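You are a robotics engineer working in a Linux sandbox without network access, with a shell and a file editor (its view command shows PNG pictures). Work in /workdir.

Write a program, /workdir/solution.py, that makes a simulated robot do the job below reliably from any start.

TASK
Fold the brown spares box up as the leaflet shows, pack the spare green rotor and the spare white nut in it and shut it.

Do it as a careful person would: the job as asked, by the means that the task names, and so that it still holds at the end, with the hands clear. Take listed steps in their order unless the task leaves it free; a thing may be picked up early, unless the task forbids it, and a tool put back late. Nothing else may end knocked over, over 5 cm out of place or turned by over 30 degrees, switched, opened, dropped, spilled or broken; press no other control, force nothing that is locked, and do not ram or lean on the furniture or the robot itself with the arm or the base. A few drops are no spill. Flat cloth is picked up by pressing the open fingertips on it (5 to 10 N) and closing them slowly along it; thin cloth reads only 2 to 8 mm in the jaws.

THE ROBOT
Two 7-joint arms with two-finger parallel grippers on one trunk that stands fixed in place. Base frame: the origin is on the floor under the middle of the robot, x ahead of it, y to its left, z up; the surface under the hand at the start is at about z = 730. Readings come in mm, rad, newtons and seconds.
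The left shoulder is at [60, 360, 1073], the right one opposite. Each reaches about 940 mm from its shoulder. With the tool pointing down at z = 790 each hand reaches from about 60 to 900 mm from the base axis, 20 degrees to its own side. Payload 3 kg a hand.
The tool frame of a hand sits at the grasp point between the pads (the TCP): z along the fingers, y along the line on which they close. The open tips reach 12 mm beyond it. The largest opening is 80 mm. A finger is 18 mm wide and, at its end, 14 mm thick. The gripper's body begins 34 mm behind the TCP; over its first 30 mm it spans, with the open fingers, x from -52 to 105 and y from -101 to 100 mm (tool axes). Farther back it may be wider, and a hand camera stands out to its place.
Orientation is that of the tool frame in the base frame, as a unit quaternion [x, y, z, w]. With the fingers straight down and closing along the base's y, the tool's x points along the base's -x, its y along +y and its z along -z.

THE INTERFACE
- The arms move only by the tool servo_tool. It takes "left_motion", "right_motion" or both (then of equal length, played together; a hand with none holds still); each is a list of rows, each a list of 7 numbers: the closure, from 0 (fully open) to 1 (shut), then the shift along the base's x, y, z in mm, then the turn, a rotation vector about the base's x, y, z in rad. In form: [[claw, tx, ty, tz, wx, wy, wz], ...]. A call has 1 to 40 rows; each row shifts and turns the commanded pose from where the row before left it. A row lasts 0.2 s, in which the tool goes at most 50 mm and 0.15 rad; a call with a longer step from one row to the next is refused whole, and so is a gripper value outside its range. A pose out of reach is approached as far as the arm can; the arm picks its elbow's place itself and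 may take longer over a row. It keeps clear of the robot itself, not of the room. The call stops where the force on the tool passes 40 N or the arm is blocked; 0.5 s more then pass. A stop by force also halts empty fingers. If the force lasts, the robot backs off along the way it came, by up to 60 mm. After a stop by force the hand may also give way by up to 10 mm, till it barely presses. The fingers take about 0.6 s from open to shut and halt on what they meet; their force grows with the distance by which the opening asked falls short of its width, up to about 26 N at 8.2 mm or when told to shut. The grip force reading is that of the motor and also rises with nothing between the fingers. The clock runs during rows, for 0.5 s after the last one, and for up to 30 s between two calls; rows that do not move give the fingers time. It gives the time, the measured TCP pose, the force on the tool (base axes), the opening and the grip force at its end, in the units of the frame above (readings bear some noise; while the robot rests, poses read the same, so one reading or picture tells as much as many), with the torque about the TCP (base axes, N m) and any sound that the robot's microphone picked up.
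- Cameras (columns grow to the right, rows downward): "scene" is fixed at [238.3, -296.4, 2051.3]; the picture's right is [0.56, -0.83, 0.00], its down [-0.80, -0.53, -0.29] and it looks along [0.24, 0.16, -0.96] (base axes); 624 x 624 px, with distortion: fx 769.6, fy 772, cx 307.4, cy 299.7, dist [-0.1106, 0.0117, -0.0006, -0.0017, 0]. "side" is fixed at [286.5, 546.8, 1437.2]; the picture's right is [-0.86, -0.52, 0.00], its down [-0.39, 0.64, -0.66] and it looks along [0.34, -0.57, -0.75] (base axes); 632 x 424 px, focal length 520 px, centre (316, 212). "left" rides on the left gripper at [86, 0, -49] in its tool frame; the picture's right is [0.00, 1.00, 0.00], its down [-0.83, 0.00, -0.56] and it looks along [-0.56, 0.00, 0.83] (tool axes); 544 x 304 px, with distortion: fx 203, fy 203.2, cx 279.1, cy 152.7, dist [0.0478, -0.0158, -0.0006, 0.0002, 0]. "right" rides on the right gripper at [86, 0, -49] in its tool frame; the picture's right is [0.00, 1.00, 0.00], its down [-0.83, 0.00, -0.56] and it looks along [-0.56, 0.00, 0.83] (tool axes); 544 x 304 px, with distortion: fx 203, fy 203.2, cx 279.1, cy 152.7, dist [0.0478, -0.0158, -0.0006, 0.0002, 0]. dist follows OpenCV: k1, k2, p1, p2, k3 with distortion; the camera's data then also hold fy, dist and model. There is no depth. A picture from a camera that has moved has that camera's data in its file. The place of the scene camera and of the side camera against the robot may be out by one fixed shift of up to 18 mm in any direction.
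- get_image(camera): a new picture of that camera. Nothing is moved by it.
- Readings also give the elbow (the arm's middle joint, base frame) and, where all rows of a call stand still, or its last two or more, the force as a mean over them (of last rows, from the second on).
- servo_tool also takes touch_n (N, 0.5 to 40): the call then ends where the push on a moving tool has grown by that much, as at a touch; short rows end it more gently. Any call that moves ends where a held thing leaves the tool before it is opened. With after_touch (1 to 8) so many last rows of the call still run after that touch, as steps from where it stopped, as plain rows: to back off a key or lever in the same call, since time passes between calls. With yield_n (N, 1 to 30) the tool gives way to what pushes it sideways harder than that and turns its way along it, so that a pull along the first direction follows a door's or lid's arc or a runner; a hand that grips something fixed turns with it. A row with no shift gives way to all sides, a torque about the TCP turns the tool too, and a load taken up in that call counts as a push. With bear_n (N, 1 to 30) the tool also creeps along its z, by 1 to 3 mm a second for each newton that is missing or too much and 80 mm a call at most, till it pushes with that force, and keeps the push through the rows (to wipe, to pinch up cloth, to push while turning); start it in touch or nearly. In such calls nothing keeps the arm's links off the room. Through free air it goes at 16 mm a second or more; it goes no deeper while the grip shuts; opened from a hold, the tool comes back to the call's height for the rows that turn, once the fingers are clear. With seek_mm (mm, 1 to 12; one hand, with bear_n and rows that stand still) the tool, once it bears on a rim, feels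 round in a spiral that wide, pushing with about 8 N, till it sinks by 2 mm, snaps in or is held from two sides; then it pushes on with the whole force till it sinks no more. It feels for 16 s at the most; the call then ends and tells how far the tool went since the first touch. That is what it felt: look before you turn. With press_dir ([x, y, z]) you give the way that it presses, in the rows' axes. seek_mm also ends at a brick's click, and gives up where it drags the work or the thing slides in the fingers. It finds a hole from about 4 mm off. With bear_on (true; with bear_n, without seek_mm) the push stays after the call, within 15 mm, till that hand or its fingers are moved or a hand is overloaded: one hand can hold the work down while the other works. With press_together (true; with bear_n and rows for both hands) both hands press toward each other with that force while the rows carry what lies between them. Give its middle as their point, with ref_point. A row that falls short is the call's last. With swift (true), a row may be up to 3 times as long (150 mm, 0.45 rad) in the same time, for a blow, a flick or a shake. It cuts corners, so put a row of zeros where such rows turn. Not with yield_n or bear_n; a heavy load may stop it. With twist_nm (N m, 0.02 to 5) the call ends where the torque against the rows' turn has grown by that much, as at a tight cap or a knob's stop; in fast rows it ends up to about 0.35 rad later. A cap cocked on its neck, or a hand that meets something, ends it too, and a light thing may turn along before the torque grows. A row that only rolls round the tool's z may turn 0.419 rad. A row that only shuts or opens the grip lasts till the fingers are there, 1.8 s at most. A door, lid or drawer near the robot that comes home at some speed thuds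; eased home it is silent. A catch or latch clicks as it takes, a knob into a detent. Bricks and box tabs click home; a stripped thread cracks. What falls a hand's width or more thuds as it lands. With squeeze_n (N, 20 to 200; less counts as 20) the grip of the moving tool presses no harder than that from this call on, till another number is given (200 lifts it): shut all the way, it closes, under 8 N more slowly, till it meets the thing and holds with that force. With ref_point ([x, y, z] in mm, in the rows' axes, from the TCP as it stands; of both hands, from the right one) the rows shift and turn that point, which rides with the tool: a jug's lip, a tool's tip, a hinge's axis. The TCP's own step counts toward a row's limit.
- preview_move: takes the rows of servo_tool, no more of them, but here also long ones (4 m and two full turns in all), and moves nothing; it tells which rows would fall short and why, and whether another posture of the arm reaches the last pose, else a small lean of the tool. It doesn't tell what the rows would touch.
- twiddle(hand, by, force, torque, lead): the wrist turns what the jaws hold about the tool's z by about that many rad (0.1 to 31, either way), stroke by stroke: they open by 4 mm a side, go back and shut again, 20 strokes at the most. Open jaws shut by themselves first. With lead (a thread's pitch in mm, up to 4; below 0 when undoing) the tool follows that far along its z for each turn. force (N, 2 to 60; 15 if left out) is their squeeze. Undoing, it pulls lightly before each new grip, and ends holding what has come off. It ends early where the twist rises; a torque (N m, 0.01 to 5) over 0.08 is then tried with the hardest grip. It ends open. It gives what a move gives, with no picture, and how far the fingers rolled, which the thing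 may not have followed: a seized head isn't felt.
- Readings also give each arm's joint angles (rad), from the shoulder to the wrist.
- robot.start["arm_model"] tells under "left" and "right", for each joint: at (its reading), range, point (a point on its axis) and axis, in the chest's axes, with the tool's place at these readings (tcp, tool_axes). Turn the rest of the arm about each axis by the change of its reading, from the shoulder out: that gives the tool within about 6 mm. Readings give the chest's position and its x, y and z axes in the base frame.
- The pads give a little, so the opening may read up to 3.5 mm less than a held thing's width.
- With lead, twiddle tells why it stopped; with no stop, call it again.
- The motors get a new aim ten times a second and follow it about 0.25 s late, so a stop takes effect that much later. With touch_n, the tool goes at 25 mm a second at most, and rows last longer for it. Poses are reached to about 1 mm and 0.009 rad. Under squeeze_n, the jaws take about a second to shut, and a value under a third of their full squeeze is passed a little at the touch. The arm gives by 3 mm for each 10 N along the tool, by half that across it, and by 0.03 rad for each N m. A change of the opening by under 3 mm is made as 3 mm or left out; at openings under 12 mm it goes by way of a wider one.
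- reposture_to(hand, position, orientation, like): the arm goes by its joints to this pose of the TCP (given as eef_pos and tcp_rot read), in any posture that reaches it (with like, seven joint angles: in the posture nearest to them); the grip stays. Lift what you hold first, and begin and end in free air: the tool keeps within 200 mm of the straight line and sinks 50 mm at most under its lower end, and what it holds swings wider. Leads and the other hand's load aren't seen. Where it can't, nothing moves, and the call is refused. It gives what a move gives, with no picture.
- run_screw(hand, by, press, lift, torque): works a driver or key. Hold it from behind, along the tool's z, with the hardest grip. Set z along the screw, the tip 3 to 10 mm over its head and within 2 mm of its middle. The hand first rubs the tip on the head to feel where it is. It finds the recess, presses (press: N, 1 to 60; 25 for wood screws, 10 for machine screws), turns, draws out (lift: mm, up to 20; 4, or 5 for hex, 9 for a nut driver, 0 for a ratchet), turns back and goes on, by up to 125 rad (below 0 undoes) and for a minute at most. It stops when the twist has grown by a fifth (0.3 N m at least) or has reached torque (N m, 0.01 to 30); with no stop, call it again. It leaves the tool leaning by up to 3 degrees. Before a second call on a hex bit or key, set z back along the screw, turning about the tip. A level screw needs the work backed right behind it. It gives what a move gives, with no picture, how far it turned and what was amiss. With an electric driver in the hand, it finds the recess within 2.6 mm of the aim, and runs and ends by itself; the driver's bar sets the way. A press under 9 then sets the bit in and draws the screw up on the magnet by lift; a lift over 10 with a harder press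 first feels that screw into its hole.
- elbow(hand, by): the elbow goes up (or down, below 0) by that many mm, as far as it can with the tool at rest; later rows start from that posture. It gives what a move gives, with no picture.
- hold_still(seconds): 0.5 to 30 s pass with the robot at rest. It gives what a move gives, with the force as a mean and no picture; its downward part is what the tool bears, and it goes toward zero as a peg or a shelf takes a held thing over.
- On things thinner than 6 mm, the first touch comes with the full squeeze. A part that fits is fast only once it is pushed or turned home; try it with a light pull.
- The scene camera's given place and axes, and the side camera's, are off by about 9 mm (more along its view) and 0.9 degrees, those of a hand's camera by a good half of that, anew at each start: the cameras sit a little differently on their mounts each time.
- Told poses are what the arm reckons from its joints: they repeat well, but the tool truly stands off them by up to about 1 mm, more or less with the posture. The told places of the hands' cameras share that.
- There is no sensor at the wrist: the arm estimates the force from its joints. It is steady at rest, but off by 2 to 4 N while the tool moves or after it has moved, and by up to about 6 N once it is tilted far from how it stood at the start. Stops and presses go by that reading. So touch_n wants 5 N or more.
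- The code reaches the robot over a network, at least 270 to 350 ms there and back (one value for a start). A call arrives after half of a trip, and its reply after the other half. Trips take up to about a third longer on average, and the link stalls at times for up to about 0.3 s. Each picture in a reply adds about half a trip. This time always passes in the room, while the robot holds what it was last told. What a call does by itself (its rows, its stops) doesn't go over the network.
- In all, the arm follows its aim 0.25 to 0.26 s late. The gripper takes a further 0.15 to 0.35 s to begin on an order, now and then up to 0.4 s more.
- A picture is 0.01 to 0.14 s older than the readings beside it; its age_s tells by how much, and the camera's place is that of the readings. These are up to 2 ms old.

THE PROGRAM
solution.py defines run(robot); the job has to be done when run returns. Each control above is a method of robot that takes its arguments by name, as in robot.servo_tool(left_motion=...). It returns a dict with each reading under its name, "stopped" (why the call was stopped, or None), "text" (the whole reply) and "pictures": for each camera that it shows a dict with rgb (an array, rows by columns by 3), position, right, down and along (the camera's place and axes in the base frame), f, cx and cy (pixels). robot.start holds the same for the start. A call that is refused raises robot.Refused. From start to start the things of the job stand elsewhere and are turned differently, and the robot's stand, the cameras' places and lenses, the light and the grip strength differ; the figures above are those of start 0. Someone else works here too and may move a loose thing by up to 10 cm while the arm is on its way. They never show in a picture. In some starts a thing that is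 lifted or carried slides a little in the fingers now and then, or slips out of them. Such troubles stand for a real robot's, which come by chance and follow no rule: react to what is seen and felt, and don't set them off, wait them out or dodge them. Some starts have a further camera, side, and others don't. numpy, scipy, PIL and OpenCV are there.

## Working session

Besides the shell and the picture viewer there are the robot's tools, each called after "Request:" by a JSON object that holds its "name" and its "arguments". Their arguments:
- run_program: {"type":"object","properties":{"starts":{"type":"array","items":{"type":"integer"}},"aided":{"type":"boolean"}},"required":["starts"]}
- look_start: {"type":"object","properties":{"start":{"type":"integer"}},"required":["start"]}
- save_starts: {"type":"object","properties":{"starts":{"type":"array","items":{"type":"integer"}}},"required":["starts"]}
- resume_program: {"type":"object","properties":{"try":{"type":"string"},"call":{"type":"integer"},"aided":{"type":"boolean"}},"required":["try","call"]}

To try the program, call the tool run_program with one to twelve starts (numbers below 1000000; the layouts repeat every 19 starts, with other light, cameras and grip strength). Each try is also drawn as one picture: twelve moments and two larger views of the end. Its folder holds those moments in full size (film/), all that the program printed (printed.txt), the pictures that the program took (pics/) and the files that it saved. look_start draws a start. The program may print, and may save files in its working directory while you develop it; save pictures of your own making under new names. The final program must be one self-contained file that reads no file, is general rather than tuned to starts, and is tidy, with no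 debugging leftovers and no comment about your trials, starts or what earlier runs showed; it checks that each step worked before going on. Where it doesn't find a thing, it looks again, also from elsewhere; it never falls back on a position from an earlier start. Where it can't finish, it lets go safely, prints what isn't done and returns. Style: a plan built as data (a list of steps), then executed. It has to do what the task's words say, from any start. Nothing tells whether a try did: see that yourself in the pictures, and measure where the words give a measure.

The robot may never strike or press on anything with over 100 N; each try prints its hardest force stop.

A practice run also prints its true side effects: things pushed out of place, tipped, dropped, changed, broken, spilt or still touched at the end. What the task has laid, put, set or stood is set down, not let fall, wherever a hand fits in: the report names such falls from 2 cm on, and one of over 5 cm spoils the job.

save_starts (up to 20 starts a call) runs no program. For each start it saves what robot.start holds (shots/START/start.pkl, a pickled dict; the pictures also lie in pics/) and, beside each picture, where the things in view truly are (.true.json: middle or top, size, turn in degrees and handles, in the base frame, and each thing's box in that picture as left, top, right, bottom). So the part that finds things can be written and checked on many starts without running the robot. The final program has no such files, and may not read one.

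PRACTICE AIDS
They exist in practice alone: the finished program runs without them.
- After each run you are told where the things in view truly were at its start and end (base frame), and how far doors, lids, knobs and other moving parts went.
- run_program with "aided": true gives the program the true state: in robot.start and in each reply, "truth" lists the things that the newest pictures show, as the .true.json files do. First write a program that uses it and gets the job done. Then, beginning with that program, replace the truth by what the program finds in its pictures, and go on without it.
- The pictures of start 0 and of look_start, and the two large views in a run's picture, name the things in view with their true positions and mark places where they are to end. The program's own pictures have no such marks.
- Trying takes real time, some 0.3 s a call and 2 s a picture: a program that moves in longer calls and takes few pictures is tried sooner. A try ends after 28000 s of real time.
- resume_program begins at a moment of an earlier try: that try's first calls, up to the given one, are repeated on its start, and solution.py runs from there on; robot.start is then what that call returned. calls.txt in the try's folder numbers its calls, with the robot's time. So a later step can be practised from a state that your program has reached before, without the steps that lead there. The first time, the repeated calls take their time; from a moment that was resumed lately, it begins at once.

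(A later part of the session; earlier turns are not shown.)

```bash
cd /workdir; my/G 099_start39 "^== roll" 4,44; grep -h "sweep" runs/099_start3[89]*/log.txt | grep -v "F -\?[0-2],-\?[0-2],-\?[0-2] " | head -8 | sed -E 's/stopped in row ([0-9]+) \((.)[a-z]* hand\): the force on the tool passed its limit at/STOP\1\2/' | cut -c1-150
```

```text
[239] reach  R 0,-186,21 e 0,0,1 F 1,-1,1 |
[252] lift  R 0,-186,67 e 0,-2,1 F 1,-5,0 | FW=22 WT=11 IW=10
[254] lift  R -1,-214,20 e -1,0,0 F 1,-2,2 | FW=4 WT=-1 IW=-0
[257] lift  R 49,-236,15 e -1,0,1 F 1,1,0 w44.3 |
[259] lift  R 50,-226,31 e 0,-4,1 F 0,-9,1 w43.3 | FW=10 WT=2 IW=2
[262] lift  R 50,-176,85 e 0,-2,2 F 1,-3,1 w43.9 | FW=25 WT=48 IW=14
[263] hover  R 49,-175,125 e -1,0,0 F 0,-1,1 w44.3 | FW=7 WT=19 IW=-0
[266] reach  R 50,-174,32 e 0,0,0 F 0,-2,0 w60.3 |
[269] crease  R 50,-108,73 e 0,-1,1 F 2,-5,3 w60.2 | FW=26 WT=49 IW=12
[271] crease  R 50,-131,72 e 0,0,0 F 1,-2,0 w12.6 | WT=52 IW=9
[276] crease  R 50,-108,105 e 0,-1,1 F 1,-3,0 w2.9 | FW=63 WT=26 IW=-1 BW=3 box=1,0 y-0 t3
[278] crease  R 49,-106,104 e -1,0,0 F 1,-1,1 w44.3 | FW=50 WT=32 IW=2 BW=-0
[279] hover  R 49,-107,125 e -1,0,0 F 1,-1,0 w44.2 | FW=28 WT=26
[284] reach  R 50,-234,66 e 0,0,0 F 1,-2,1 w64.2 | box=2,0 y-0
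[290] push  R 52,-89,69 e 2,-4,8 F -6,-16,23 w62.1 | FW=97 WT=56 IW=17 RS=77 RF=127 LS=76 LF=130 box=2,0 y0
[291] push  (l F -1,-1,7) R 55,-87,70 e 5,-16,22 F 2,-6,6 w70.3 STOP5r 44 N | FW=95 WT=59 RS=79 LS=79 LF=124 box=5,5 y1
[293] push  L -17,120,15 e 2,1,9 F -1,8,29 (r F 2,-1,4) | FW=93 WT=63 IW=15 RF=120 LS=80 LF=120 box=5,5 y1
[295] push  (l F 1,3,4) R 56,-80,68 e 6,-9,21 F 1,-4,6 w57.1 STOP8r 44 N | RS=82 RF=115 LS=82 LF=115 box=7,6 y1
[297] push  L -16,121,15 e 4,2,9 F 5,9,28 | WT=65 box=7,6 y1
[299] push  (l F 0,4,6) R 58,-79,67 e 8,-8,19 F 3,-3,5 w56.6 STOP6r 46 N | WT=62 IW=22 RS=84 RF=106 LS=84 LF=106 box=8,7 y2
!! While trying to roll the front wall over the ears: STOP6r 46 N (the readings are from after the stop); the commanded pose is now the measured one
>> at 535,93 y4.0 err -1.2,0.8,-0.0 FW=54(52) WT=-12(36) IW=59(9) LS=89(84) RS=79(78) LF=84(88) RF=76(82) q0.92 clicks 0
[326] reach  L -17,120,22 e 0,0,-1 F -1,1,1 |
[328] press  L -18,119,15 e 2,1,9 F -2,6,27 |
[333] reach  R 50,-181,92 e 0,0,0 F 0,-1,1 w65.0 |
[337] push  R 51,-90,67 e 1,-4,6 F -3,-13,13 w63.4 | FW=92 WT=55 IW=32 RS=83 RF=108 LF=118
[339] push  R 54,-75,61 e 4,-3,13 F -2,-13,27 w55.1 | WT=53 IW=43 RS=85 LF=110
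[341] roll  R 50,-71,34 e 0,0,0 F 0,0,5 w41.9 | FW=90 WT=79 IW=53 RS=88 RF=93 LS=89 LF=90
[344] roll  R 51,-81,20 e 1,0,1 F 3,0,3 w21.7 | WT=84 IW=79 RF=90
[346] lock  R 50,-86,21 e 0,0,1 F 0,-2,4 w12.7 | WT=70 IW=105
[348] press  R 51,-88,20 e 3,-1,10 F -1,-4,22 w9.4 | WT=79 IW=101
[349] press  R 50,-88,18 e 4,0,12 F 1,-4,26 w9.4 heard: click, click |
[350] press  R 50,-88,18 e 5,0,15 F 2,-3,31 w9.4 |
[352] lock  R 50,-87,16 e 4,1,12 F 5,-2,24 w22.4 | WT=90 IW=90
[353] lock  R 50,-86,19 e 0,0,0 F 0,-2,0 w22.4 |
[355] press  R 50,-86,17 e 2,1,7 F 1,-2,12 w22.4 |
[356] press  R 50,-85,17 e 4,3,14 F 0,-2,24 w22.4 |
[358] lock  R 50,-86,20 e 0,0,0 F 0,-2,1 w22.4 |
>> at 536,92 y4.1 err 0.9,-0.1,0.1 FW=85(89) WT=102(90) IW=85(89) LS=91(90) RS=91(89) LF=86(90) RF=86(90) q0.97 clicks 2
== bend the far wing up
[388] reach  R -15,175,25 e 0,0,0 F 1,-1,0 w69.9 |
[47] sweep  L -70,46,32 e -2,-1,12 F -12,2,32 (r F 4,1,21) | LS=150 LF=-33 LB=-33 box=2,-1 y-1
[110] sweep  R 73,-47,34 e 5,0,14 F 5,-3,26 | RS=147 RF=-25 RB=-25 LF=-32 box=-1,-3 y-1
[522] sweep  L 70,270,20 e 2,-1,4 F 3,0,14 | RW=172
[567] sweep  L -71,270,20 e -1,0,4 F -3,0,16 | LW=172
[613] sweep  L 0,291,32 e 0,2,0 F -1,3,2 | FL=145
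[48] sweep  L -74,47,35 e -7,-1,15 F -6,0,10 (r F 2,-4,8) STOP20l 42 N | LS=147 LF=-29 LB=-29 box=2,0 y-0
[50] sweep  R 55,-24,17 e 4,0,9 F 4,-5,24 | box=4,1 y-0
[51] sweep  L -68,47,32 e -1,-1,13 F -2,2,10 (r F 1,-2,5) STOP2l 42 N | LS=154 LF=-58 LB=-58 box=7,1 y-0 L:cam-LB-9
```

```bash
cd /workdir && ls && wc -l src/*.py && cat B && ls my
```

```text
B
__pycache__
build.py
card.py
dry.py
kin.py
lib.py
my
pics
prim.py
runs
shots
solution.py
src
start0
  189 src/a_head.py
  165 src/b_arms.py
  242 src/c_vision.py
  474 src/d_steps.py
   66 src/dev.py
   90 src/e_plan.py
   21 src/t.py
   33 src/x_aided.py
   40 src/x_dev.py
 1320 total
#!/bin/bash
cd /workdir && python3 build.py a_head b_arms c_vision d_steps e_plan dev x_dev "$@" && python3 -c "import solution"
A
C
D
G
L
S
a.png
b.png
cal.pkl
cal.py
chain.py
chroma.py
close_v1.py
close_v2.py
ds.py
gap.py
lay.py
leaf0.png
leaf1.png
leaf2.png
leaf3.png
leaf4.png
leaf5.png
leaf6.png
leaf7.png
leaf8.png
leafs.png
looks.py
o4.py
ortho.py
ortho2.py
ortho3.py
post.py
reach.py
sc0.png
sc1.png
scenes0.png
scenes1.png
scenes2.png
show.py
src_0
src_1
src_2
stiff.py
tab.py
v.png
v1.py
v2.py
v3.py
v4.py
v5.py
v6.py
```

```bash
cd /workdir && cat src/a_head.py src/b_arms.py
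```

```text
"""Fold the brown spares box, pack the rotor and the nut in it and shut it.

One hand pins the card while the other lifts a panel and bends it well past its place, so that it springs back
to about where it belongs. After every step both hand cameras look at the box, and a hinged model of the blank
is fitted to its outline: that gives the pose for the next step and tells whether the last one worked.

Box frame (mm): origin on the table under the middle of the base, u away from the robot, v toward the lid, z up.
Angles are in degrees; a panel that lies flat with its parent is at 0.
"""
import re
from collections import namedtuple
from contextlib import suppress
from functools import partial

import cv2
import numpy as np
from scipy.optimize import least_squares
from scipy.spatial.transform import Rotation

HANDS = ('left', 'right')
OUTWARD = {'left': 1, 'right': -1}
FAR, NEAR = 1, -1
END = {FAR: 'far', NEAR: 'near'}
TABLE_Z = 730.0
TIP, TIP_HALF_WIDTH, FINGER = 11.7, 9.0, 14.0
CARD = 3.0


class Trouble(Exception):
    """A step can't go on as planned."""


def sin(degrees):
    return np.sin(np.radians(degrees))


def cos(degrees):
    return np.cos(np.radians(degrees))


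def turn(axis, degrees):
    return Rotation.from_euler(axis, degrees, degrees=True)


def between(corners, parts):
    """The corners of a path with each leg cut into so many parts, without the first corner."""
    return [point for a, b in zip(corners, corners[1:]) for point in np.linspace(a, b, parts + 1)[1:]]


# ---------------------------------------------------------------------------------------------- the blank

Panel = namedtuple('Panel', 'parent hinge outward outline')


def blank_panels():
    """The die cut, parents before their children."""
    def strip(half, start, end):
        return [(-half, start), (half, start), (half, end), (-half, end)]

    panels = {
        'base': Panel(None, (0, 0), (1, 0), strip(96.5, -89, 89)),
        'front wall': Panel('base', (0, -89), (0, -1), strip(97.5, -89, -137)),
        'wall top': Panel('front wall', (0, -137), (0, -1), strip(96, -137, -144)),
        'inner wall': Panel('wall top', (0, -144), (0, -1), strip(94, -144, -191)),
        'back wall': Panel('base', (0, 89), (0, 1), strip(97, 89, 137)),
        'lid': Panel('back wall', (0, 137), (0, 1), strip(92, 137, 305.6)),
        'flap': Panel('lid', (0, 305.6), (0, 1), [(-88, 305.6), (88, 305.6), (76, 346), (-76, 346)]),
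    }
    for s, end in END.items():
        for name, parent, hinge, outward, outline in (
                ('side', 'base', (96.5, 0), (s, 0), [(96.5, -86), (145, -86), (145, 86), (96.5, 86)]),
                ('front ear', f'{end} side', (120, -86), (0, -1),
                 [(99.5, -86), (99.5, -146.5), (132, -146.5), (143, -127), (143, -86)]),
                ('back ear', f'{end} side', (120, 86), (0, 1), [(99.5, 86), (143, 86), (143, 141.5), (99.5, 141.5)]),
                ('wing', 'lid', (92, 220), (s, 0),
                 [(92, 143), (108, 151), (124, 168), (133, 188), (133, 283), (92, 298)])):
            panels[f'{end} {name}'] = Panel(parent, (s * hinge[0], hinge[1]), outward, [(s * u, v) for u, v in outline])
    return panels


def covers(panel, points):
    """Which of these points of the flat blank lie on the panel."""
    corners = np.array(panel.outline, float)
    sides, offsets = np.roll(corners, -1, 0) - corners, points[:, None, :2] - corners
    hands = np.sign(sides[:, 0] * offsets[..., 1] - sides[:, 1] * offsets[..., 0])
    return np.abs(hands.sum(1)) == len(corners)


def blank_rim(spacing=9):
    """Points round each panel: the panel's number, the place, the way along and out, and the fold it lies on, if any."""
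    rim = []
    for number, (name, panel) in enumerate(PANELS.items()):
        corners = np.array([(u, v, 0) for u, v in panel.outline], float)
        for start, stop in zip(corners, np.roll(corners, -1, 0)):
            length = np.linalg.norm(stop - start)
            along, count = (stop - start) / length, int(length / spacing)
            out = np.cross(along, (0, 0, 1))
            out *= np.sign(out @ (start - corners.mean(0)))
            for share in (np.arange(count) + 0.5) / max(count, 1):
                point = start + share * (stop - start)
                beyond = [other for other in PANELS.values() if covers(other, (point + out)[None])[0]]
                if not any(other.parent == name for other in beyond):
                    rim.append((number, point, along, out, bool(beyond)))
    return Rim(*map(np.array, zip(*rim)))


Rim = namedtuple('Rim', 'panel point along out crease')
PANELS = blank_panels()
HINGES = [name for name in PANELS if name != 'base']
RIM = blank_rim()


class Box:
    """Where the box stands and how far each panel is folded."""

    def __init__(self, x, y, yaw, angles=None):
        self.x, self.y, self.yaw = x, y, yaw
        self.angles = {**dict.fromkeys(HINGES, 0.0), **(angles or {})}

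    @property
    def origin(self):
        return np.array([self.x, self.y, TABLE_Z])

    def to_base(self, points):
        return self.origin + turn('z', self.yaw).apply(points)

    def from_base(self, points):
        return turn('z', -self.yaw).apply(np.asarray(points) - self.origin)

    def carry(self, pose):
        """A hand's pose in the box frame, told in the base frame."""
        return pose._replace(position=self.to_base(pose.position), rotation=turn('z', self.yaw) * pose.rotation)

    def moved(self, dx, dy, dyaw):
        return Box(self.x + dx, self.y + dy, self.yaw + dyaw, self.angles)

    def folded(self, angles):
        return Box(self.x, self.y, self.yaw, {**self.angles, **angles})

    def possible(self, name):
        return (-60 if name.endswith('ear') else -14) < self.angles[name] < 125

    def frames(self):
        """For each panel, the turn and the shift that take its points on the flat blank to the base frame."""
        axes = [np.radians(self.angles[name]) * np.array([PANELS[name].outward[1], -PANELS[name].outward[0], 0])
                for name in HINGES]
        frames = {'base': (turn('z', self.yaw).as_matrix(), self.origin + (0, 0, CARD / 2))}
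        for name, fold in zip(HINGES, Rotation.from_rotvec(axes).as_matrix()):
            (spin, shift), hinge = frames[PANELS[name].parent], np.array([*PANELS[name].hinge, 0])
            frames[name] = spin @ fold, shift + spin @ (hinge - fold @ hinge)
        return [np.array(part) for part in zip(*frames.values())]

    def place(self, points, eye=None):
        """Where points of the flat blank, one for each of the rim's, are now; with an eye, on the face that it sees."""
        spins, shifts = (part[RIM.panel] for part in self.frames())
        placed = np.einsum('nij,nj->ni', spins, points) + shifts
        if eye is not None:
            placed += CARD / 2 * spins[..., 2] * np.sign(np.sum(spins[..., 2] * (eye - placed), 1))[:, None]
        return placed

    def shows(self, eye):
        """How much each point of the rim counts as an edge for this eye: none if hidden, half if its panel is edge-on."""
        points = self.place(RIM.point)
        shown = 1.0 * (~RIM.crease | (np.array([0, *self.angles.values()])[RIM.panel] > 45))
        for number, (panel, spin, shift) in enumerate(zip(PANELS.values(), *self.frames())):
            source, targets = (eye - shift) @ spin, (points - shift) @ spin
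            behind = np.flatnonzero(targets[:, 2] * np.sign(source[2]) < -2.5)
            share = source[2] / (source[2] - targets[behind, 2:])
            shown[behind[covers(panel, source + share * (targets[behind] - source))]] = 0
            shown[RIM.panel == number] *= np.clip(abs(source[2]) / 40, 0.5, 1)
        return shown


def front_chain(wall, top, inner, along):
    """(v, z) on the outer face of the inner wall, so far along it, for these three folds."""
    point, heading = np.array([-89, CARD / 2]), 0
    for fold, length in ((wall, 48), (top, 7), (inner, along)):
        heading += fold
        point = point + length * np.array([-cos(heading), sin(heading)])
    return point - CARD / 2 * np.array([sin(heading), cos(heading)])


def lid_chain(wall, lid, along, off=0.0):
    """(v, z) so far along the lid and so far off its middle plane to the outside."""
    heading = wall + lid
    return np.array([89 + 48 * cos(wall) + along * cos(heading) + off * sin(heading),
                     CARD / 2 + 48 * sin(wall) + along * sin(heading) - off * cos(heading)])


# ----------------------------------------------------------------------------------------------- the arms

Pose = namedtuple('Pose', 'position rotation opening')


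def tool(yaw=0, lean=0):
    """Fingers down. At yaw 0 the camera is toward the robot; a lean swings the tips toward +v."""
    return turn('x', lean) * turn('z', yaw) * turn('y', 180)


def own(hand, lean=0):
    """Jaws along u, with the camera, and the lean if any, to the hand's own side."""
    return tool(-90 * OUTWARD[hand], -OUTWARD[hand] * lean)


def tip(point, rotation, opening=0.0, at=(0, 0), depth=TIP):
    """The pose that puts a place on the finger tips (x and y in the tool frame) at this point."""
    return Pose(np.array(point, float) - rotation.apply([*at, depth]), rotation, opening)


def nose(rotation, heading, opening=0.0):
    """The place on the finger tips that comes first along a level heading."""
    x, y, _ = rotation.inv().apply([*heading, 0])
    return (np.sign(x) * TIP_HALF_WIDTH, 0) if abs(x) > abs(y) else (0, np.sign(y) * (FINGER + opening / 2))


def posture(start, hand, pose, elbow_out):
    """Joint angles that reach a pose with the elbow swung outward, but no farther from the middle than given."""
    model = {key: np.array(value, float) for key, value in start['arm_model'][hand].items()
             if key in ('at', 'range', 'point', 'axis', 'tcp', 'tool_axes')}
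    easy = np.radians(EASY_JOINTS[hand])
    axes = model['axis'] / np.linalg.norm(model['axis'], axis=1, keepdims=True)

    def misfit(joints):
        spin, shift = np.eye(3), np.array(start['chest position'], float)
        for index, joint in enumerate(Rotation.from_rotvec(axes * (joints - model['at'])[:, None]).as_matrix()):
            point = model['point'][index]
            shift, spin = shift + spin @ (point - joint @ point), spin @ joint
            if index == 3:
                rise = -OUTWARD[hand] * (spin @ axes[3])[2]
                excess = max(0, OUTWARD[hand] * (shift + spin @ point)[1] - elbow_out)
        twist = pose.rotation.inv() * Rotation.from_matrix(spin @ model['tool_axes'].T)
        return [*(shift + spin @ model['tcp'] - pose.position), *(300 * twist.as_rotvec()),
                30 * (rise - sin(SPLAY)), excess, *(3 * (joints - easy)[[0, 2]])]
    low, high = model['range'].T.copy()
    low[2] = -0.4
    guesses = [[*easy[:6], roll] for roll in (-1, 1.5)]
    return min((least_squares(misfit, guess, bounds=(low + 0.05, high - 0.05)) for guess in guesses),
               key=lambda fit: round(fit.cost)).x


EASY_JOINTS = {'left': (-60, 30, 70, 140, -45, 35, -50), 'right': (10, 22, 15, 132, -8, 32, -60)}
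SPLAY = 30
ELBOW_OUT = {'left': 520, 'right': 385}


class Arms:
    """Plays paths of poses in the base frame and keeps the newest readings."""

    def __init__(self, robot):
        self.robot = robot
        self.reading = robot.start
        self.aim = {hand: self.pose(hand) for hand in HANDS}
        self.clicks = 0

    def pose(self, hand):
        return Pose(np.array(self.reading[f'{hand}_eef_pos'], float),
                    Rotation.from_quat(self.reading[f'{hand}_tcp_rot']), self.opening(hand))

    def opening(self, hand):
        return float(np.clip(self.reading[f'{hand}_gripper_width'], 0, 80))

    def holds(self, hand):
        return self.opening(hand) > self.aim[hand].opening + 1.5

    def force(self, hand):
        return np.array(self.reading[f'{hand}_force'], float)

    def play(self, paths, step=45.0, swing=0.13, restarts=2, **options):
        """Move along the paths (of equal length) in rows of at most so many mm and rad."""
        stations = self.stations(paths, step, swing)
        while stations:
            batch = stations[:40]
            rows = {f'{hand}_motion': self.rows(self.aim[hand], [s[hand] for s in batch]) for hand in paths}
            self.take(self.robot.servo_tool(**rows, **options))
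            stopped = self.reading['stopped']
            if stopped:
                row = re.search(r'row (\d+)', stopped)
                reached = min(int(row.group(1)), len(batch)) - 1 if row else len(batch) - 1
                self.aim.update(batch[reached])
                self.recover(paths, restarts, 'squeeze_n' not in options if 'left the tool' in stopped else step <= 12)
                rest = {hand: [station[hand] for station in stations[reached:]] for hand in paths}
                return self.play(rest, step, swing, restarts - 1, **options)
            self.aim.update(batch[-1])
            if 'out of reach' in self.reading['text']:
                self.settle(paths)
                raise Trouble('a pose is out of reach')
            stations = stations[40:]

    def touch(self, hand, depth):
        """Sink slowly by at most so many mm; tells whether the hand met something."""
        self.take(self.robot.servo_tool(**{f'{hand}_motion': [[1 - self.aim[hand].opening / 80, 0, 0, -2, 0, 0, 0]]
                                           * round(depth / 2)}, touch_n=6))
        self.settle(HANDS)
        return bool(self.reading['stopped'])

    def settle(self, hands):
        for hand in hands:
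            self.aim[hand] = self.pose(hand)._replace(opening=self.aim[hand].opening)

    def recover(self, moving, restarts, harmless=False):
        """A stop eases both hands: press the holding one down again if the move is worth another try."""
        stopped = self.reading['stopped']
        held = {hand: [self.aim[hand]] for hand in HANDS if hand not in moving}
        self.settle(HANDS)
        if not restarts or not (harmless or any(f'({hand} hand)' in stopped for hand in held)):
            raise Trouble(stopped)
        if held:
            self.play(held, step=4, restarts=0)

    def stations(self, paths, step, swing):
        """Cut the paths into rows; each station holds the poses at the end of one row."""
        stations, last = [], {hand: self.aim[hand] for hand in paths}
        for poses in zip(*paths.values()):
            goal = dict(zip(paths, poses))
            legs = {hand: self.leg(last[hand], goal[hand]) for hand in paths}
            parts = max(max(np.linalg.norm(shift) / step, np.linalg.norm(spin) / swing) for shift, spin in legs.values())
            parts = max(1, int(np.ceil(parts - 1e-6)))
            for share in np.arange(1, parts + 1) / parts:
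                stations.append({hand: Pose(last[hand].position + share * shift,
                                            Rotation.from_rotvec(share * spin) * last[hand].rotation, goal[hand].opening)
                                 for hand, (shift, spin) in legs.items()})
            last = goal
        return stations

    @staticmethod
    def leg(start, goal):
        return goal.position - start.position, (goal.rotation * start.rotation.inv()).as_rotvec()

    def rows(self, start, poses):
        return [[float(1 - goal.opening / 80), *map(float, np.concatenate(self.leg(last, goal)))]
                for last, goal in zip([start] + poses, poses)]

    def take(self, reading):
        self.reading = reading
        self.clicks += ''.join(re.findall(r'heard:.*', reading['text'])).count('click')

    def fly(self, hand, pose, tuck=0, restarts=2):
        """Go through free air, if possible by the joints, which keeps the elbows off each other and off the walls."""
        pose = pose._replace(opening=self.aim[hand].opening)
        joints = posture(self.robot.start, hand, pose, ELBOW_OUT[hand] - tuck)
        try:
            self.take(self.robot.reposture_to(hand=hand, position=pose.position.tolist(),
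                                              orientation=pose.rotation.as_quat().tolist(), like=joints.tolist()))
        except self.robot.Refused:
            return self.play({hand: [pose]})
        if self.reading['stopped']:
            self.recover([hand], restarts)
            return self.fly(hand, pose, tuck, restarts - 1)
        self.aim[hand] = pose

    def picture(self, camera):
        return self.robot.get_image(camera=camera)['pictures'][camera]
```

```bash
cd /workdir && cat src/d_steps.py
```

```text
# ------------------------------------------------------------------------------------- moves about the box

CRUISE = 125
STIFFNESS = 2.6


class Job:
    """The arms, the eyes and what is known about the box; poses are given in the box frame."""

    def __init__(self, robot):
        self.arms = Arms(robot)
        self.eyes = Eyes(self.arms)
        self.box = self.views = None

    def go(self, hand, *poses, **options):
        self.go_both({hand: poses}, **options)

    def go_both(self, paths, **options):
        self.arms.play({hand: [self.box.carry(pose) for pose in poses] for hand, poses in paths.items()}, **options)

    def in_box_frame(self, pose):
        return Pose(self.box.from_base(pose.position), turn('z', -self.box.yaw) * pose.rotation, pose.opening)

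    def aim(self, hand):
        return self.in_box_frame(self.arms.aim[hand])

    def felt(self, hand, at=(0, 0)):
        """Where a place on the finger tips is, by the arm's readings."""
        pose = self.in_box_frame(self.arms.pose(hand))
        return pose.position + pose.rotation.apply([*at, TIP])

    def hover(self, hand, goal, cruise=CRUISE, tuck=0):
        """Go straight up and then across, to above the goal."""
        if self.aim(hand).position[2] < cruise - 1:
            self.go(hand, raised(self.aim(hand), cruise))
        self.arms.fly(hand, self.box.carry(raised(goal, cruise)), tuck)

    def reach(self, hand, goal, cruise=CRUISE, tuck=0):
        self.hover(hand, goal, cruise, tuck)
        self.go(hand, raised(goal, cruise), raised(goal, goal.position[2] + 15), goal)

    def press(self, hand, touching, force, brace=(0, 0)):
        """Aim ever deeper than a pose that about touches, till the hand bears down with this force; tells if it does."""
        idle = self.arms.force(hand)[2]
        inward = self.box.from_base([60, 360 * OUTWARD[hand], TABLE_Z + touching.position[2]]) - touching.position
        give = np.array([*np.multiply(brace, 0.25), -1]) + 0.3 * inward / np.linalg.norm(inward)
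        depth, missing = 0.0, force
        while missing > 4 and depth < 16:
            depth += min(missing / STIFFNESS, 10)
            self.go(hand, touching._replace(position=touching.position + depth * give), step=3.5)
            missing = force - (self.arms.force(hand)[2] - idle)
        return missing < force / 2

    def pin(self, hand, point, rotation, opening=80.0, at=(0, 0), force=24.0, tuck=0, brace=(0, 0)):
        """Press the finger tips on the card and leave them there, braced against the push that is to come."""
        touching = tip(point, rotation, opening, at)
        self.reach(hand, raised(touching, touching.position[2] + 8), tuck=tuck)
        if not self.press(hand, touching, force, brace) or abs(self.felt(hand, at)[2] - point[2]) > 6:
            raise Trouble('the card is not where the hand was to hold it')

    def lift_off(self, cruise):
        """Lift both hands and part them or, if one arm is in the other's way, take each by itself up and outward."""
        def above(hand, out, ahead=0):
            pose = raised(self.aim(hand), cruise)
            return pose._replace(position=pose.position + (ahead, out * OUTWARD[hand], 0))
        for hand in HANDS:
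            if self.arms.holds(hand):
                with suppress(Trouble):
                    self.go(hand, self.aim(hand)._replace(opening=self.arms.opening(hand) + 14))
        try:
            self.go_both({'left': [above('left', 0), above('left', 80)], 'right': pause(above('right', 0), 2)})
        except Trouble:
            for hand in 2 * HANDS:
                with suppress(Trouble):
                    self.go(hand, above(hand, 25, ahead=40 * (self.arms.aim[hand].position[0] < 420)))

    def stand_back(self, cruise=CRUISE):
        """Lift both hands off and take them to where their cameras see the whole box."""
        self.lift_off(cruise)
        views = {hand: tip((max(0, nearest - self.box.x), v, 180), own(hand), 80)
                 for hand, nearest, v in (('left', 510, 300), ('right', 400, -140))}
        for hand in sorted(HANDS, key=lambda h: -OUTWARD[h] * (views[h].position - self.aim(h).position)[1]):
            self.hover(hand, views[hand], cruise)
        self.go_both({hand: pause(views[hand], 2) for hand in HANDS})

    def pictures_from(self, places, shift):
        for hand, (x, y, z, yaw) in places.items():
            self.arms.fly(hand, Pose(np.array([x + shift[0], y + shift[1], z], float), tool(yaw), 80))
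        return {hand: self.arms.picture(hand) for hand in HANDS}

    def survey(self):
        """Find the blank, from other places again if need be."""
        for shift in SURVEY_SHIFTS:
            self.box = self.eyes.calibrate([self.pictures_from(places, shift) for places in SURVEY], Box(530, 2 * shift[1], 0))
            if self.box:
                return
        raise Trouble('the flat blank is nowhere to be seen')

    def look(self, expected):
        """Stand back and fit the box to what the hands see; if that fails, look from higher up."""
        for _ in range(2):
            with suppress(Trouble):
                self.stand_back()
                break
        views = [self.eyes.view(hand) for hand in HANDS]
        for shift in (*SURVEY_SHIFTS, None):
            box = fit_box(views, self.box, expected)
            if fit_quality(views, box) > GOOD_FIT:
                self.box, self.views = box, views
                return
            if shift:
                views = [self.eyes.view(*shot) for shot in self.pictures_from(SURVEY[1], shift).items()]
        raise Trouble('the box is nowhere to be seen')

    def find(self, spare):
        """Look for a spare from high up, from one place after another, and then from right above it."""
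        def seen_from(place, middle, reach):
            self.arms.fly('right', Pose(np.array(place, float), picking(place), 80))
            return spot(self.eyes.view('right'), spare.likeness, (*middle[:2], TABLE_Z + spare.seen_at), reach)
        for place in SEARCH:
            seen = seen_from(place, (520, -130), (260, 420))
            for _ in range(3):
                if seen is None:
                    break
                above = (*seen[:2], TABLE_Z + 140)
                seen = seen_from(above, seen, (110, 110))
                if seen is not None and np.hypot(*(seen - above)[:2]) < 25:
                    return seen
        raise Trouble(f'the {spare.name} is nowhere to be seen')

    def packed(self, spare):
        seen = spot(self.views[1], spare.likeness, self.box.origin + (0, 0, spare.seen_at), (110, 110))
        return seen is not None and np.all(abs(self.box.from_base(seen)[:2]) < 82)


SURVEY = [{'left': (470, 230, 950, 0), 'right': (500, -100, 950, 0)},
          {'left': (520, 320, 960, -90), 'right': (520, -150, 950, 90)}]
SURVEY_SHIFTS = ((0, 0), (50, 60), (30, -60))
SEARCH = ((510, -200, 960), (500, -380, 950), (440, -140, 930), (600, -60, 950))


def raised(pose, z):
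    return pose._replace(position=np.array([*pose.position[:2], max(pose.position[2], z)]))


def pause(pose, rows=4):
    return [pose] * rows


class Edge:
    """The free edge of a panel, worked by a shut hand; places are (distance out from the crease, height)."""

    def __init__(self, job, hand, crease, outward, length, rotation):
        self.job, self.hand, self.length, self.rotation = job, hand, length, rotation
        self.crease, self.outward = np.array(crease, float), np.array(outward, float)
        self.floor = 0.0

    def pose(self, out, z):
        return tip((*(self.crease + out * self.outward), z), self.rotation, at=nose(self.rotation, -self.outward))

    def felt(self):
        place = self.job.felt(self.hand, nose(self.rotation, -self.outward))
        return (place[:2] - self.crease) @ self.outward, place[2]

    def go(self, *places, **options):
        self.job.go(self.hand, *[self.pose(*place) for place in places], **options)

    def engage(self):
        """Feel the card's height, skim the table up to the edge and press on it."""
        length = self.length
        self.job.reach(self.hand, self.pose(length - 22, 9))
        self.go((length - 22, 0.5), step=3)
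        skim = self.felt()[1] - CARD + 0.7
        self.floor = skim + 1.2
        self.go((length - 22, 9), (length + 6, 9), (length + 6, self.floor), step=10)
        for _ in range(3):
            error = self.felt()[1] - skim
            if abs(error) < 0.25:
                break
            self.floor -= error
            self.go((length + 6, self.floor))
        for push in (3, 5, 7, 9):
            self.go((length - push, self.floor + 0.3), step=3)
            if self.felt()[0] > length - push + 1.7:
                break
        return self.felt()[0] - length

    def pry(self, top=40):
        """Lift the flat panel by the friction on its edge, so that it stays a little raised."""
        self.crease = self.crease + self.outward * self.engage()
        length = self.length
        arc = [(length - 3.6 - 2.5 * sin(a)) * np.array([cos(a), sin(a)]) + (0, self.floor) for a in np.linspace(0, top, 8)]
        self.go(*arc, step=10)
        self.go((length + 10, length * sin(top)), step=20)

    def sweep(self, lowest, stop, dig):
        """Get behind the raised panel at this height, push it over to this angle, and let it come back."""
        length, reach = self.length, self.length - 7

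        def place(a):
            if a <= 85:
                return length * cos(a) + 1.5 * sin(a) - 3.5, max(lowest, length * sin(a) - 5.5)
            return reach * cos(a) - sin(a), 1.5 + reach * sin(a) - 1.5 * cos(a) - dig * max(0, -cos(a))
        self.go((length + 10, 30), (length + 8, lowest + 6), step=20)
        self.go((length + 6, lowest), (length, lowest), *[place(a) for a in np.linspace(10, stop, int(stop / 10) + 1)], step=10)
        self.go(*[place(a) for a in np.arange(stop, 88, -15)], (15, length - 3), (15, length + 30), step=14)

    def fold(self, start, stop, dig, rotation=None):
        if start < 22:
            self.pry()
        else:
            self.job.reach(self.hand, self.pose(self.length + 10, 30))
        lowest = self.floor + 0.8 if start < 22 and not rotation else 6
        self.rotation = rotation or self.rotation
        self.sweep(lowest, stop, dig)


# ---------------------------------------------------------------------------------------------- the steps

def near_side_hands(box):
    """The hand that reaches the near side without crossing the other arm, and the other one."""
    return HANDS if box.yaw < 8 else HANDS[::-1]


def slide(job, home):
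    """Take the box by a wall that stands and move it to where it lies square and has room."""
    if job.box.angles['front wall'] > 75:
        hand, grip, wide = 'right', tip((0, -85.5, 32), tool(180)), 34
    else:
        hand = near_side_hands(job.box)[0]
        grip, wide = tip((-96.5, 20 * OUTWARD[hand], 26), own(hand)), 60
    job.reach(hand, grip._replace(opening=wide))
    job.go(hand, *pause(grip))
    if not job.arms.holds(hand):
        raise Trouble('the fingers missed the wall')
    way = [Box(*place) for place in between([(box.x, box.y, box.yaw) for box in (job.box, home)], 6)]
    job.arms.play({hand: [box.carry(grip) for box in way]}, step=15, swing=0.06)
    job.box = home
    job.go(hand, *pause(grip._replace(opening=wide)), raised(grip._replace(opening=wide), 80), step=15)


def fold_side(job, s):
    """The holder's palm must stay clear of the side that is swept over and of the one that already stands."""
    if s == NEAR:
        worker, holder = near_side_hands(job.box)
        job.pin(holder, (55, 28 * OUTWARD[holder], CARD), own(holder, 16), at=(TIP_HALF_WIDTH, 0), brace=(s, 0))
    else:
        worker = 'right'
        job.pin('left', (-76, 30, CARD), tool(), brace=(s, 0))
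    edge = Edge(job, worker, (96.5 * s, 45 * OUTWARD[worker]), (s, 0), 48.5, own(worker, 12))
    edge.fold(job.box.angles[f'{END[s]} side'], 170, dig=2)


EAR_SWING = [(128, 82), (126, 118), (112, 130), (95, 130), (78, 124), (64, 113), (55, 99), (52, 73), (58, 55), (68, 50), (77, 50)]


def turn_ears(job, where, enough=80):
    """Push each ear right round with the shut fingers, along a level way, so that it comes back to square."""
    (worker, holder), toward = (HANDS, 1) if where == 'back' else (HANDS[::-1], -1)

    def pose(u, v, z=35):
        return tip((s * u, toward * v, z), own(worker))
    if job.box.angles['front wall'] > 75:
        job.pin(holder, (0, -86, 51), own(holder, 10), force=15)
    else:
        job.pin(holder, (0, -toward * 124, CARD), own(holder), 60, force=17)
    for s in (NEAR, FAR):
        if job.box.angles[f'{END[s]} {where} ear'] < enough:
            job.reach(worker, pose(*EAR_SWING[0]))
            job.go(worker, *[pose(*place) for place in EAR_SWING[1:]], step=12)
            job.go(worker, *[pose(*place) for place in EAR_SWING[-2:5:-1]], pose(58, 125), pose(60, 132, 90), step=15)


ROLL_U = 50


def astride(v, z, opening=44, face='inner', lean=0):
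    """The jaws across the front wall; the place is that of a face of the finger on the lid's side, or of the other one."""
    side = np.sign(nose(tool(180), (0, 1))[1])
    offset = {'outer': opening / 2 + FINGER, 'inner': opening / 2, 'other': -opening / 2}[face]
    return tip((ROLL_U, v, z), tool(180, lean), opening, (0, side * offset))


def behind(wall, top, inner, below=5, back=0, opening=44):
    """The back of a finger on the inner wall, so far below its edge."""
    steep = wall + top + inner < 90
    place = front_chain(wall, top, inner, 49.5) - (0, below) if steep else front_chain(wall, top, inner, 49.5 - below)
    return astride(*(place + 2 * np.array([cos(wall), -sin(wall)]) - (back, 0)), opening, 'outer')


def lift_inner_wall(job):
    """Raise the flat strip by the friction on its edge, get a finger under it and bend it up; tells the folds it keeps."""
    edge = Edge(job, 'right', (0, -89), (0, -1), 105, tool(180))
    found = edge.engage() + 105
    edge.go(*[(found - push, edge.floor + z) for push, z in ((5.5, 0), (5.5, 6), (5.5, 13), (6.5, 26), (12, 42), (19, 54))],
            step=10)
    edge.go((111, 54), (111, 8), step=15)
    start = astride(-200, 3, face='outer')
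    job.go('right', start._replace(opening=0), *pause(start), step=15)
    job.go('right', *[astride(v, z, face='outer') for v, z in ((-189, edge.floor + 0.6), (-188, 9), (-186, 19))], step=6)
    job.go('right', *[behind(*folds) for folds in ((15, 12, 10), (21, 19, 14), (26, 32, 14), (24, 48, 14))], step=10)
    return 6, 22


def crease_front_wall(job, wall, top):
    """Push the inner wall upright, take it by its edge and lead the front wall up; tells the folds they keep."""
    v, z = front_chain(wall, top, 0, 49.5)
    way = [(v, max(z - 12, 12))] + [place for place in ((-176, 40), (-160, 53), (-137, 60)) if place[0] > v + 8]
    job.reach('right', astride(v - 16, way[0][1], 60, 'other'))
    job.go('right', *[astride(*place, 60, 'other') for place in way], step=10)
    job.go('right', *[astride(*way[-1], opening, 'other') for opening in (50, 40, 30, 20, 12)])
    arc = [astride(-90 - 48 * cos(a), 60 + 48 * (sin(a) - sin(20)) + 4 * (a > 20), 0) for a in range(20, 71, 10)]
    job.go('right', *pause(arc[0]), *arc, step=4, squeeze_n=20)
    job.go('right', *pause(arc[-1]._replace(opening=44)))
    return 28, 27


def push_front_wall_over(job, wall, top):
    """Push the wall up against the sides and the inner wall over, and walk that finger out to its edge."""
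    rise = between([(wall, top, 0, 14), (90, min(top + 10, 78), 8, 16)], 4)
    over = between([rise[-1], (90, 79, 12, 7)], 3)
    job.reach('right', behind(wall, top, 0, 14, back=25, opening=64))
    job.go('right', *[behind(*place, opening=64) for place in ((wall, top, 0, 14), *rise, *over)], step=8)
    job.go('right', astride(-47, 44, 62), astride(-43, 36, 57), step=4)


def gather_front_wall(job):
    """Stand a wall that is creased all through up again, and come down on the inner wall."""
    job.reach('right', astride(-142, 24, 80, 'other', lean=30))
    job.go('right', astride(-115, 27, 80, 'other', lean=30), astride(-93, 42, 80, 'other', lean=30), step=8)
    job.go('right', *[astride(-93, 42, opening, 'other', lean=30) for opening in (70, 60, 52, 52)])
    job.go('right', astride(-95, 34, 51, 'other'), step=6)


def lock_front_wall(job):
    """A pinch brings the tabs over their slots, and the palm on the wall's top pushes them in till they click."""
    pinched, loose = (tip((ROLL_U, -85.5, 8), tool(180), opening) for opening in (0, 22))
    for force in (28, 31, 33):
        job.go('right', *pause(pinched))
        if not job.arms.holds('right'):
            raise Trouble('the fingers missed the wall')
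        job.press('right', pinched, force)
        bearing = job.aim('right')._replace(opening=loose.opening)
        job.go('right', *[raised(bearing, bearing.position[2] + rise) for rise in (1, 1.2, 1.4, 1.6)])
        job.go('right', loose, step=5)
        job.press('right', loose, force)
        job.go('right', loose, step=5)
        if job.arms.clicks:
            return


def roll_front_wall(job):
    """Roll the front wall over the ears, from however far it is creased by now."""
    job.pin('left', (-17, 120, CARD), tool(), force=23, brace=(0, -1))
    wall, top = job.box.angles['front wall'], job.box.angles['wall top'] + job.box.angles['inner wall']
    if wall + top < 22:
        wall, top = lift_inner_wall(job)
    if wall < 20:
        wall, top = crease_front_wall(job, wall, top)
    if wall > 38 and top > 72:
        gather_front_wall(job)
    else:
        push_front_wall_over(job, wall, top)
    job.go('right', astride(-46, 29, 50), astride(-50, 22, 42), step=4, restarts=4)
    job.go('right', *[astride(*place) for place in ((-53, 15, 39), (-56, 10, 36), (-61, 5.5, 30), (-68, 6, 22), (-75, 7.5, 13))],
           step=3, restarts=4)
    lock_front_wall(job)


def fold_wing(job, s):
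    job.pin('right', (-15 * s, 170, CARD), own('right', 18), 70, at=(TIP_HALF_WIDTH, 0), brace=(s, 0))
    edge = Edge(job, 'left', (92 * s, 268), (s, 0), 41, own('left', 12))
    edge.fold(job.box.angles[f'{END[s]} wing'], 172, dig=4)


def fold_flap(job):
    job.pin('right', (0, 170, CARD), own('right', 18), 70, at=(TIP_HALF_WIDTH, 0), brace=(0, 1))
    edge = Edge(job, 'left', (0, 305.6), (0, 1), 40.4, tool())
    edge.fold(job.box.angles['flap'], 140, dig=2, rotation=own('left', 12))


def raise_back_wall(job):
    """Lead the lid up by its flap, held taut so that the back wall's crease takes the fold."""
    def pose(wall, lid, lean, opening=0.0, back=0.0):
        return tip((-10, *lid_chain(wall, lid, 168.6)), tool(0, lean), opening, depth=26 + back)

    def lead(*way):
        job.go('left', *[pose(*folds) for folds in between(way, 4)], step=12, squeeze_n=20)

    def let_go(folds):
        job.go('left', *pause(pose(*folds, 56)), pose(*folds, 56, 60), step=15)

    job.pin('right', (-96.5, -55, 49.5), own('right', 30), 0, at=(TIP_HALF_WIDTH, FINGER / 2), force=22)
    start, trial, top, rest = (job.box.angles['back wall'], job.box.angles['lid'], 0), (28, 20, 24), (82, 14, 43), (36, 12, 28)
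    job.reach('left', pose(*start, 56), 170)
    job.go('left', *pause(pose(*start)), squeeze_n=20)
    idle = job.arms.force('left')
    lead(start, (10, 18, 10), trial)
    if np.linalg.norm(job.arms.force('left') - idle) > 10:
        lead(trial, (2, 12, 5))
        let_go((2, 12, 5))
        job.look({'lid': 8})
        turn_ears(job, 'back', enough=180)
        raise Trouble('a back ear was in the way')
    lead(trial, (55, 20, 37), top)
    lead(top, (58, 14, 35), rest)
    let_go(rest)


Spare = namedtuple('Spare', 'name likeness seen_at width height grip place')
ROTOR = Spare('rotor', rotor_likeness, 26, 32, 24, 11, (-27, 0))
NUT = Spare('nut', nut_likeness, 15, 28, 18, 11, (56, 0))


def picking(place):
    """The hand's turn over the tray: the farther to the right, the more its short side is that way."""
    return tool(np.interp(place[1], (-440, -250), (-90, -20)))


def pack(job, spare):
    """Feel for the spare's top, take it by its sides and set it down in the box."""
    seen = job.find(spare)
    hand, found, wide = 'right', job.box.from_base(seen), spare.width + 22

    def pose(z, opening=0.0):
        return tip((*found[:2], z), turn('z', -job.box.yaw) * picking(seen), opening)

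    def inside(z):
        return tip((*spare.place, z), tool(-20))
    job.reach(hand, pose(spare.height + 18))
    if not job.arms.touch(hand, 22):
        raise Trouble(f'the {spare.name} is not where it was seen')
    top = job.felt(hand)[2]
    job.go(hand, pose(top + 8), pose(top + 8, wide), pose(top - spare.grip, wide), step=8)
    job.go(hand, *pause(pose(top - spare.grip), 3), squeeze_n=20)
    if abs(job.arms.opening(hand) - spare.width) > 10:
        raise Trouble(f'the fingers missed the {spare.name}')
    down = CARD + spare.height - spare.grip
    try:
        job.go(hand, pose(down + 62), inside(down + 62), inside(down + 12), step=20, squeeze_n=20)
    finally:
        if job.arms.holds(hand):
            job.arms.touch(hand, 78)
    loose = job.aim(hand)._replace(opening=spare.width + 10)
    job.go(hand, loose, raised(loose, 80), step=15)


def shut_lid(job):
    """Push the lid over from behind with one hand while the other holds the box and then tucks the flap in."""
    slant = own('right', 25)

    def pusher(wall, lid, along, off=CARD / 2):
        rotation = own('left', np.interp(wall + lid, (115, 150), (40, 18)))
        corner = TIP_HALF_WIDTH * abs(rotation.apply([1, 0, 0]) @ (0, sin(wall + lid), -cos(wall + lid)))
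        return tip((30, *lid_chain(wall, lid, along, off + corner)), rotation)

    def tucker(v, z):
        return tip((-15, v, z), slant, 60, at=(-TIP_HALF_WIDTH, 0))

    job.pin('right', (-15, -86, 51), slant, 60, at=(TIP_HALF_WIDTH, 0), force=20, tuck=30)
    wall, lid = job.box.angles['back wall'], job.box.angles['lid']
    job.go('left', tip((0, 340, 200), own('left', 20)), pusher(wall, lid, 195, 30), pusher(wall, lid, 150, 22))
    way = [(35, 20, 145), (50, 25, 138), (65, 30, 130), (80, 33, 125), (88, 35, 125)]
    way = [(wall, lid, 150)] + [place for place in way if sum(place[:2]) > min(wall + lid + 10, 120)]
    job.go('left', *[pusher(*p) for p in between(way, 3)], step=14)
    job.go('right', tucker(-78, 68), tucker(-130, 76), step=10)
    job.go('left', *[pusher(90, a, 115) for a in (41, 45, 51, 55, 61, 65, 68, 72)], step=10)
    job.go('right', tucker(-74, 74), step=8)
    job.go_both({'left': [pusher(90, 76, 115), pusher(90, 80, 115)], 'right': [tucker(-74, 65), tucker(-77, 62)]}, step=5)
    job.go('right', tucker(-108, 70), tucker(-115, 90), step=10)
    job.go('left', *[pusher(90, a, 115) for a in (84, 87, 90, 92)], step=5)
    job.go('left', raised(job.aim('left'), 90), step=5)
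```

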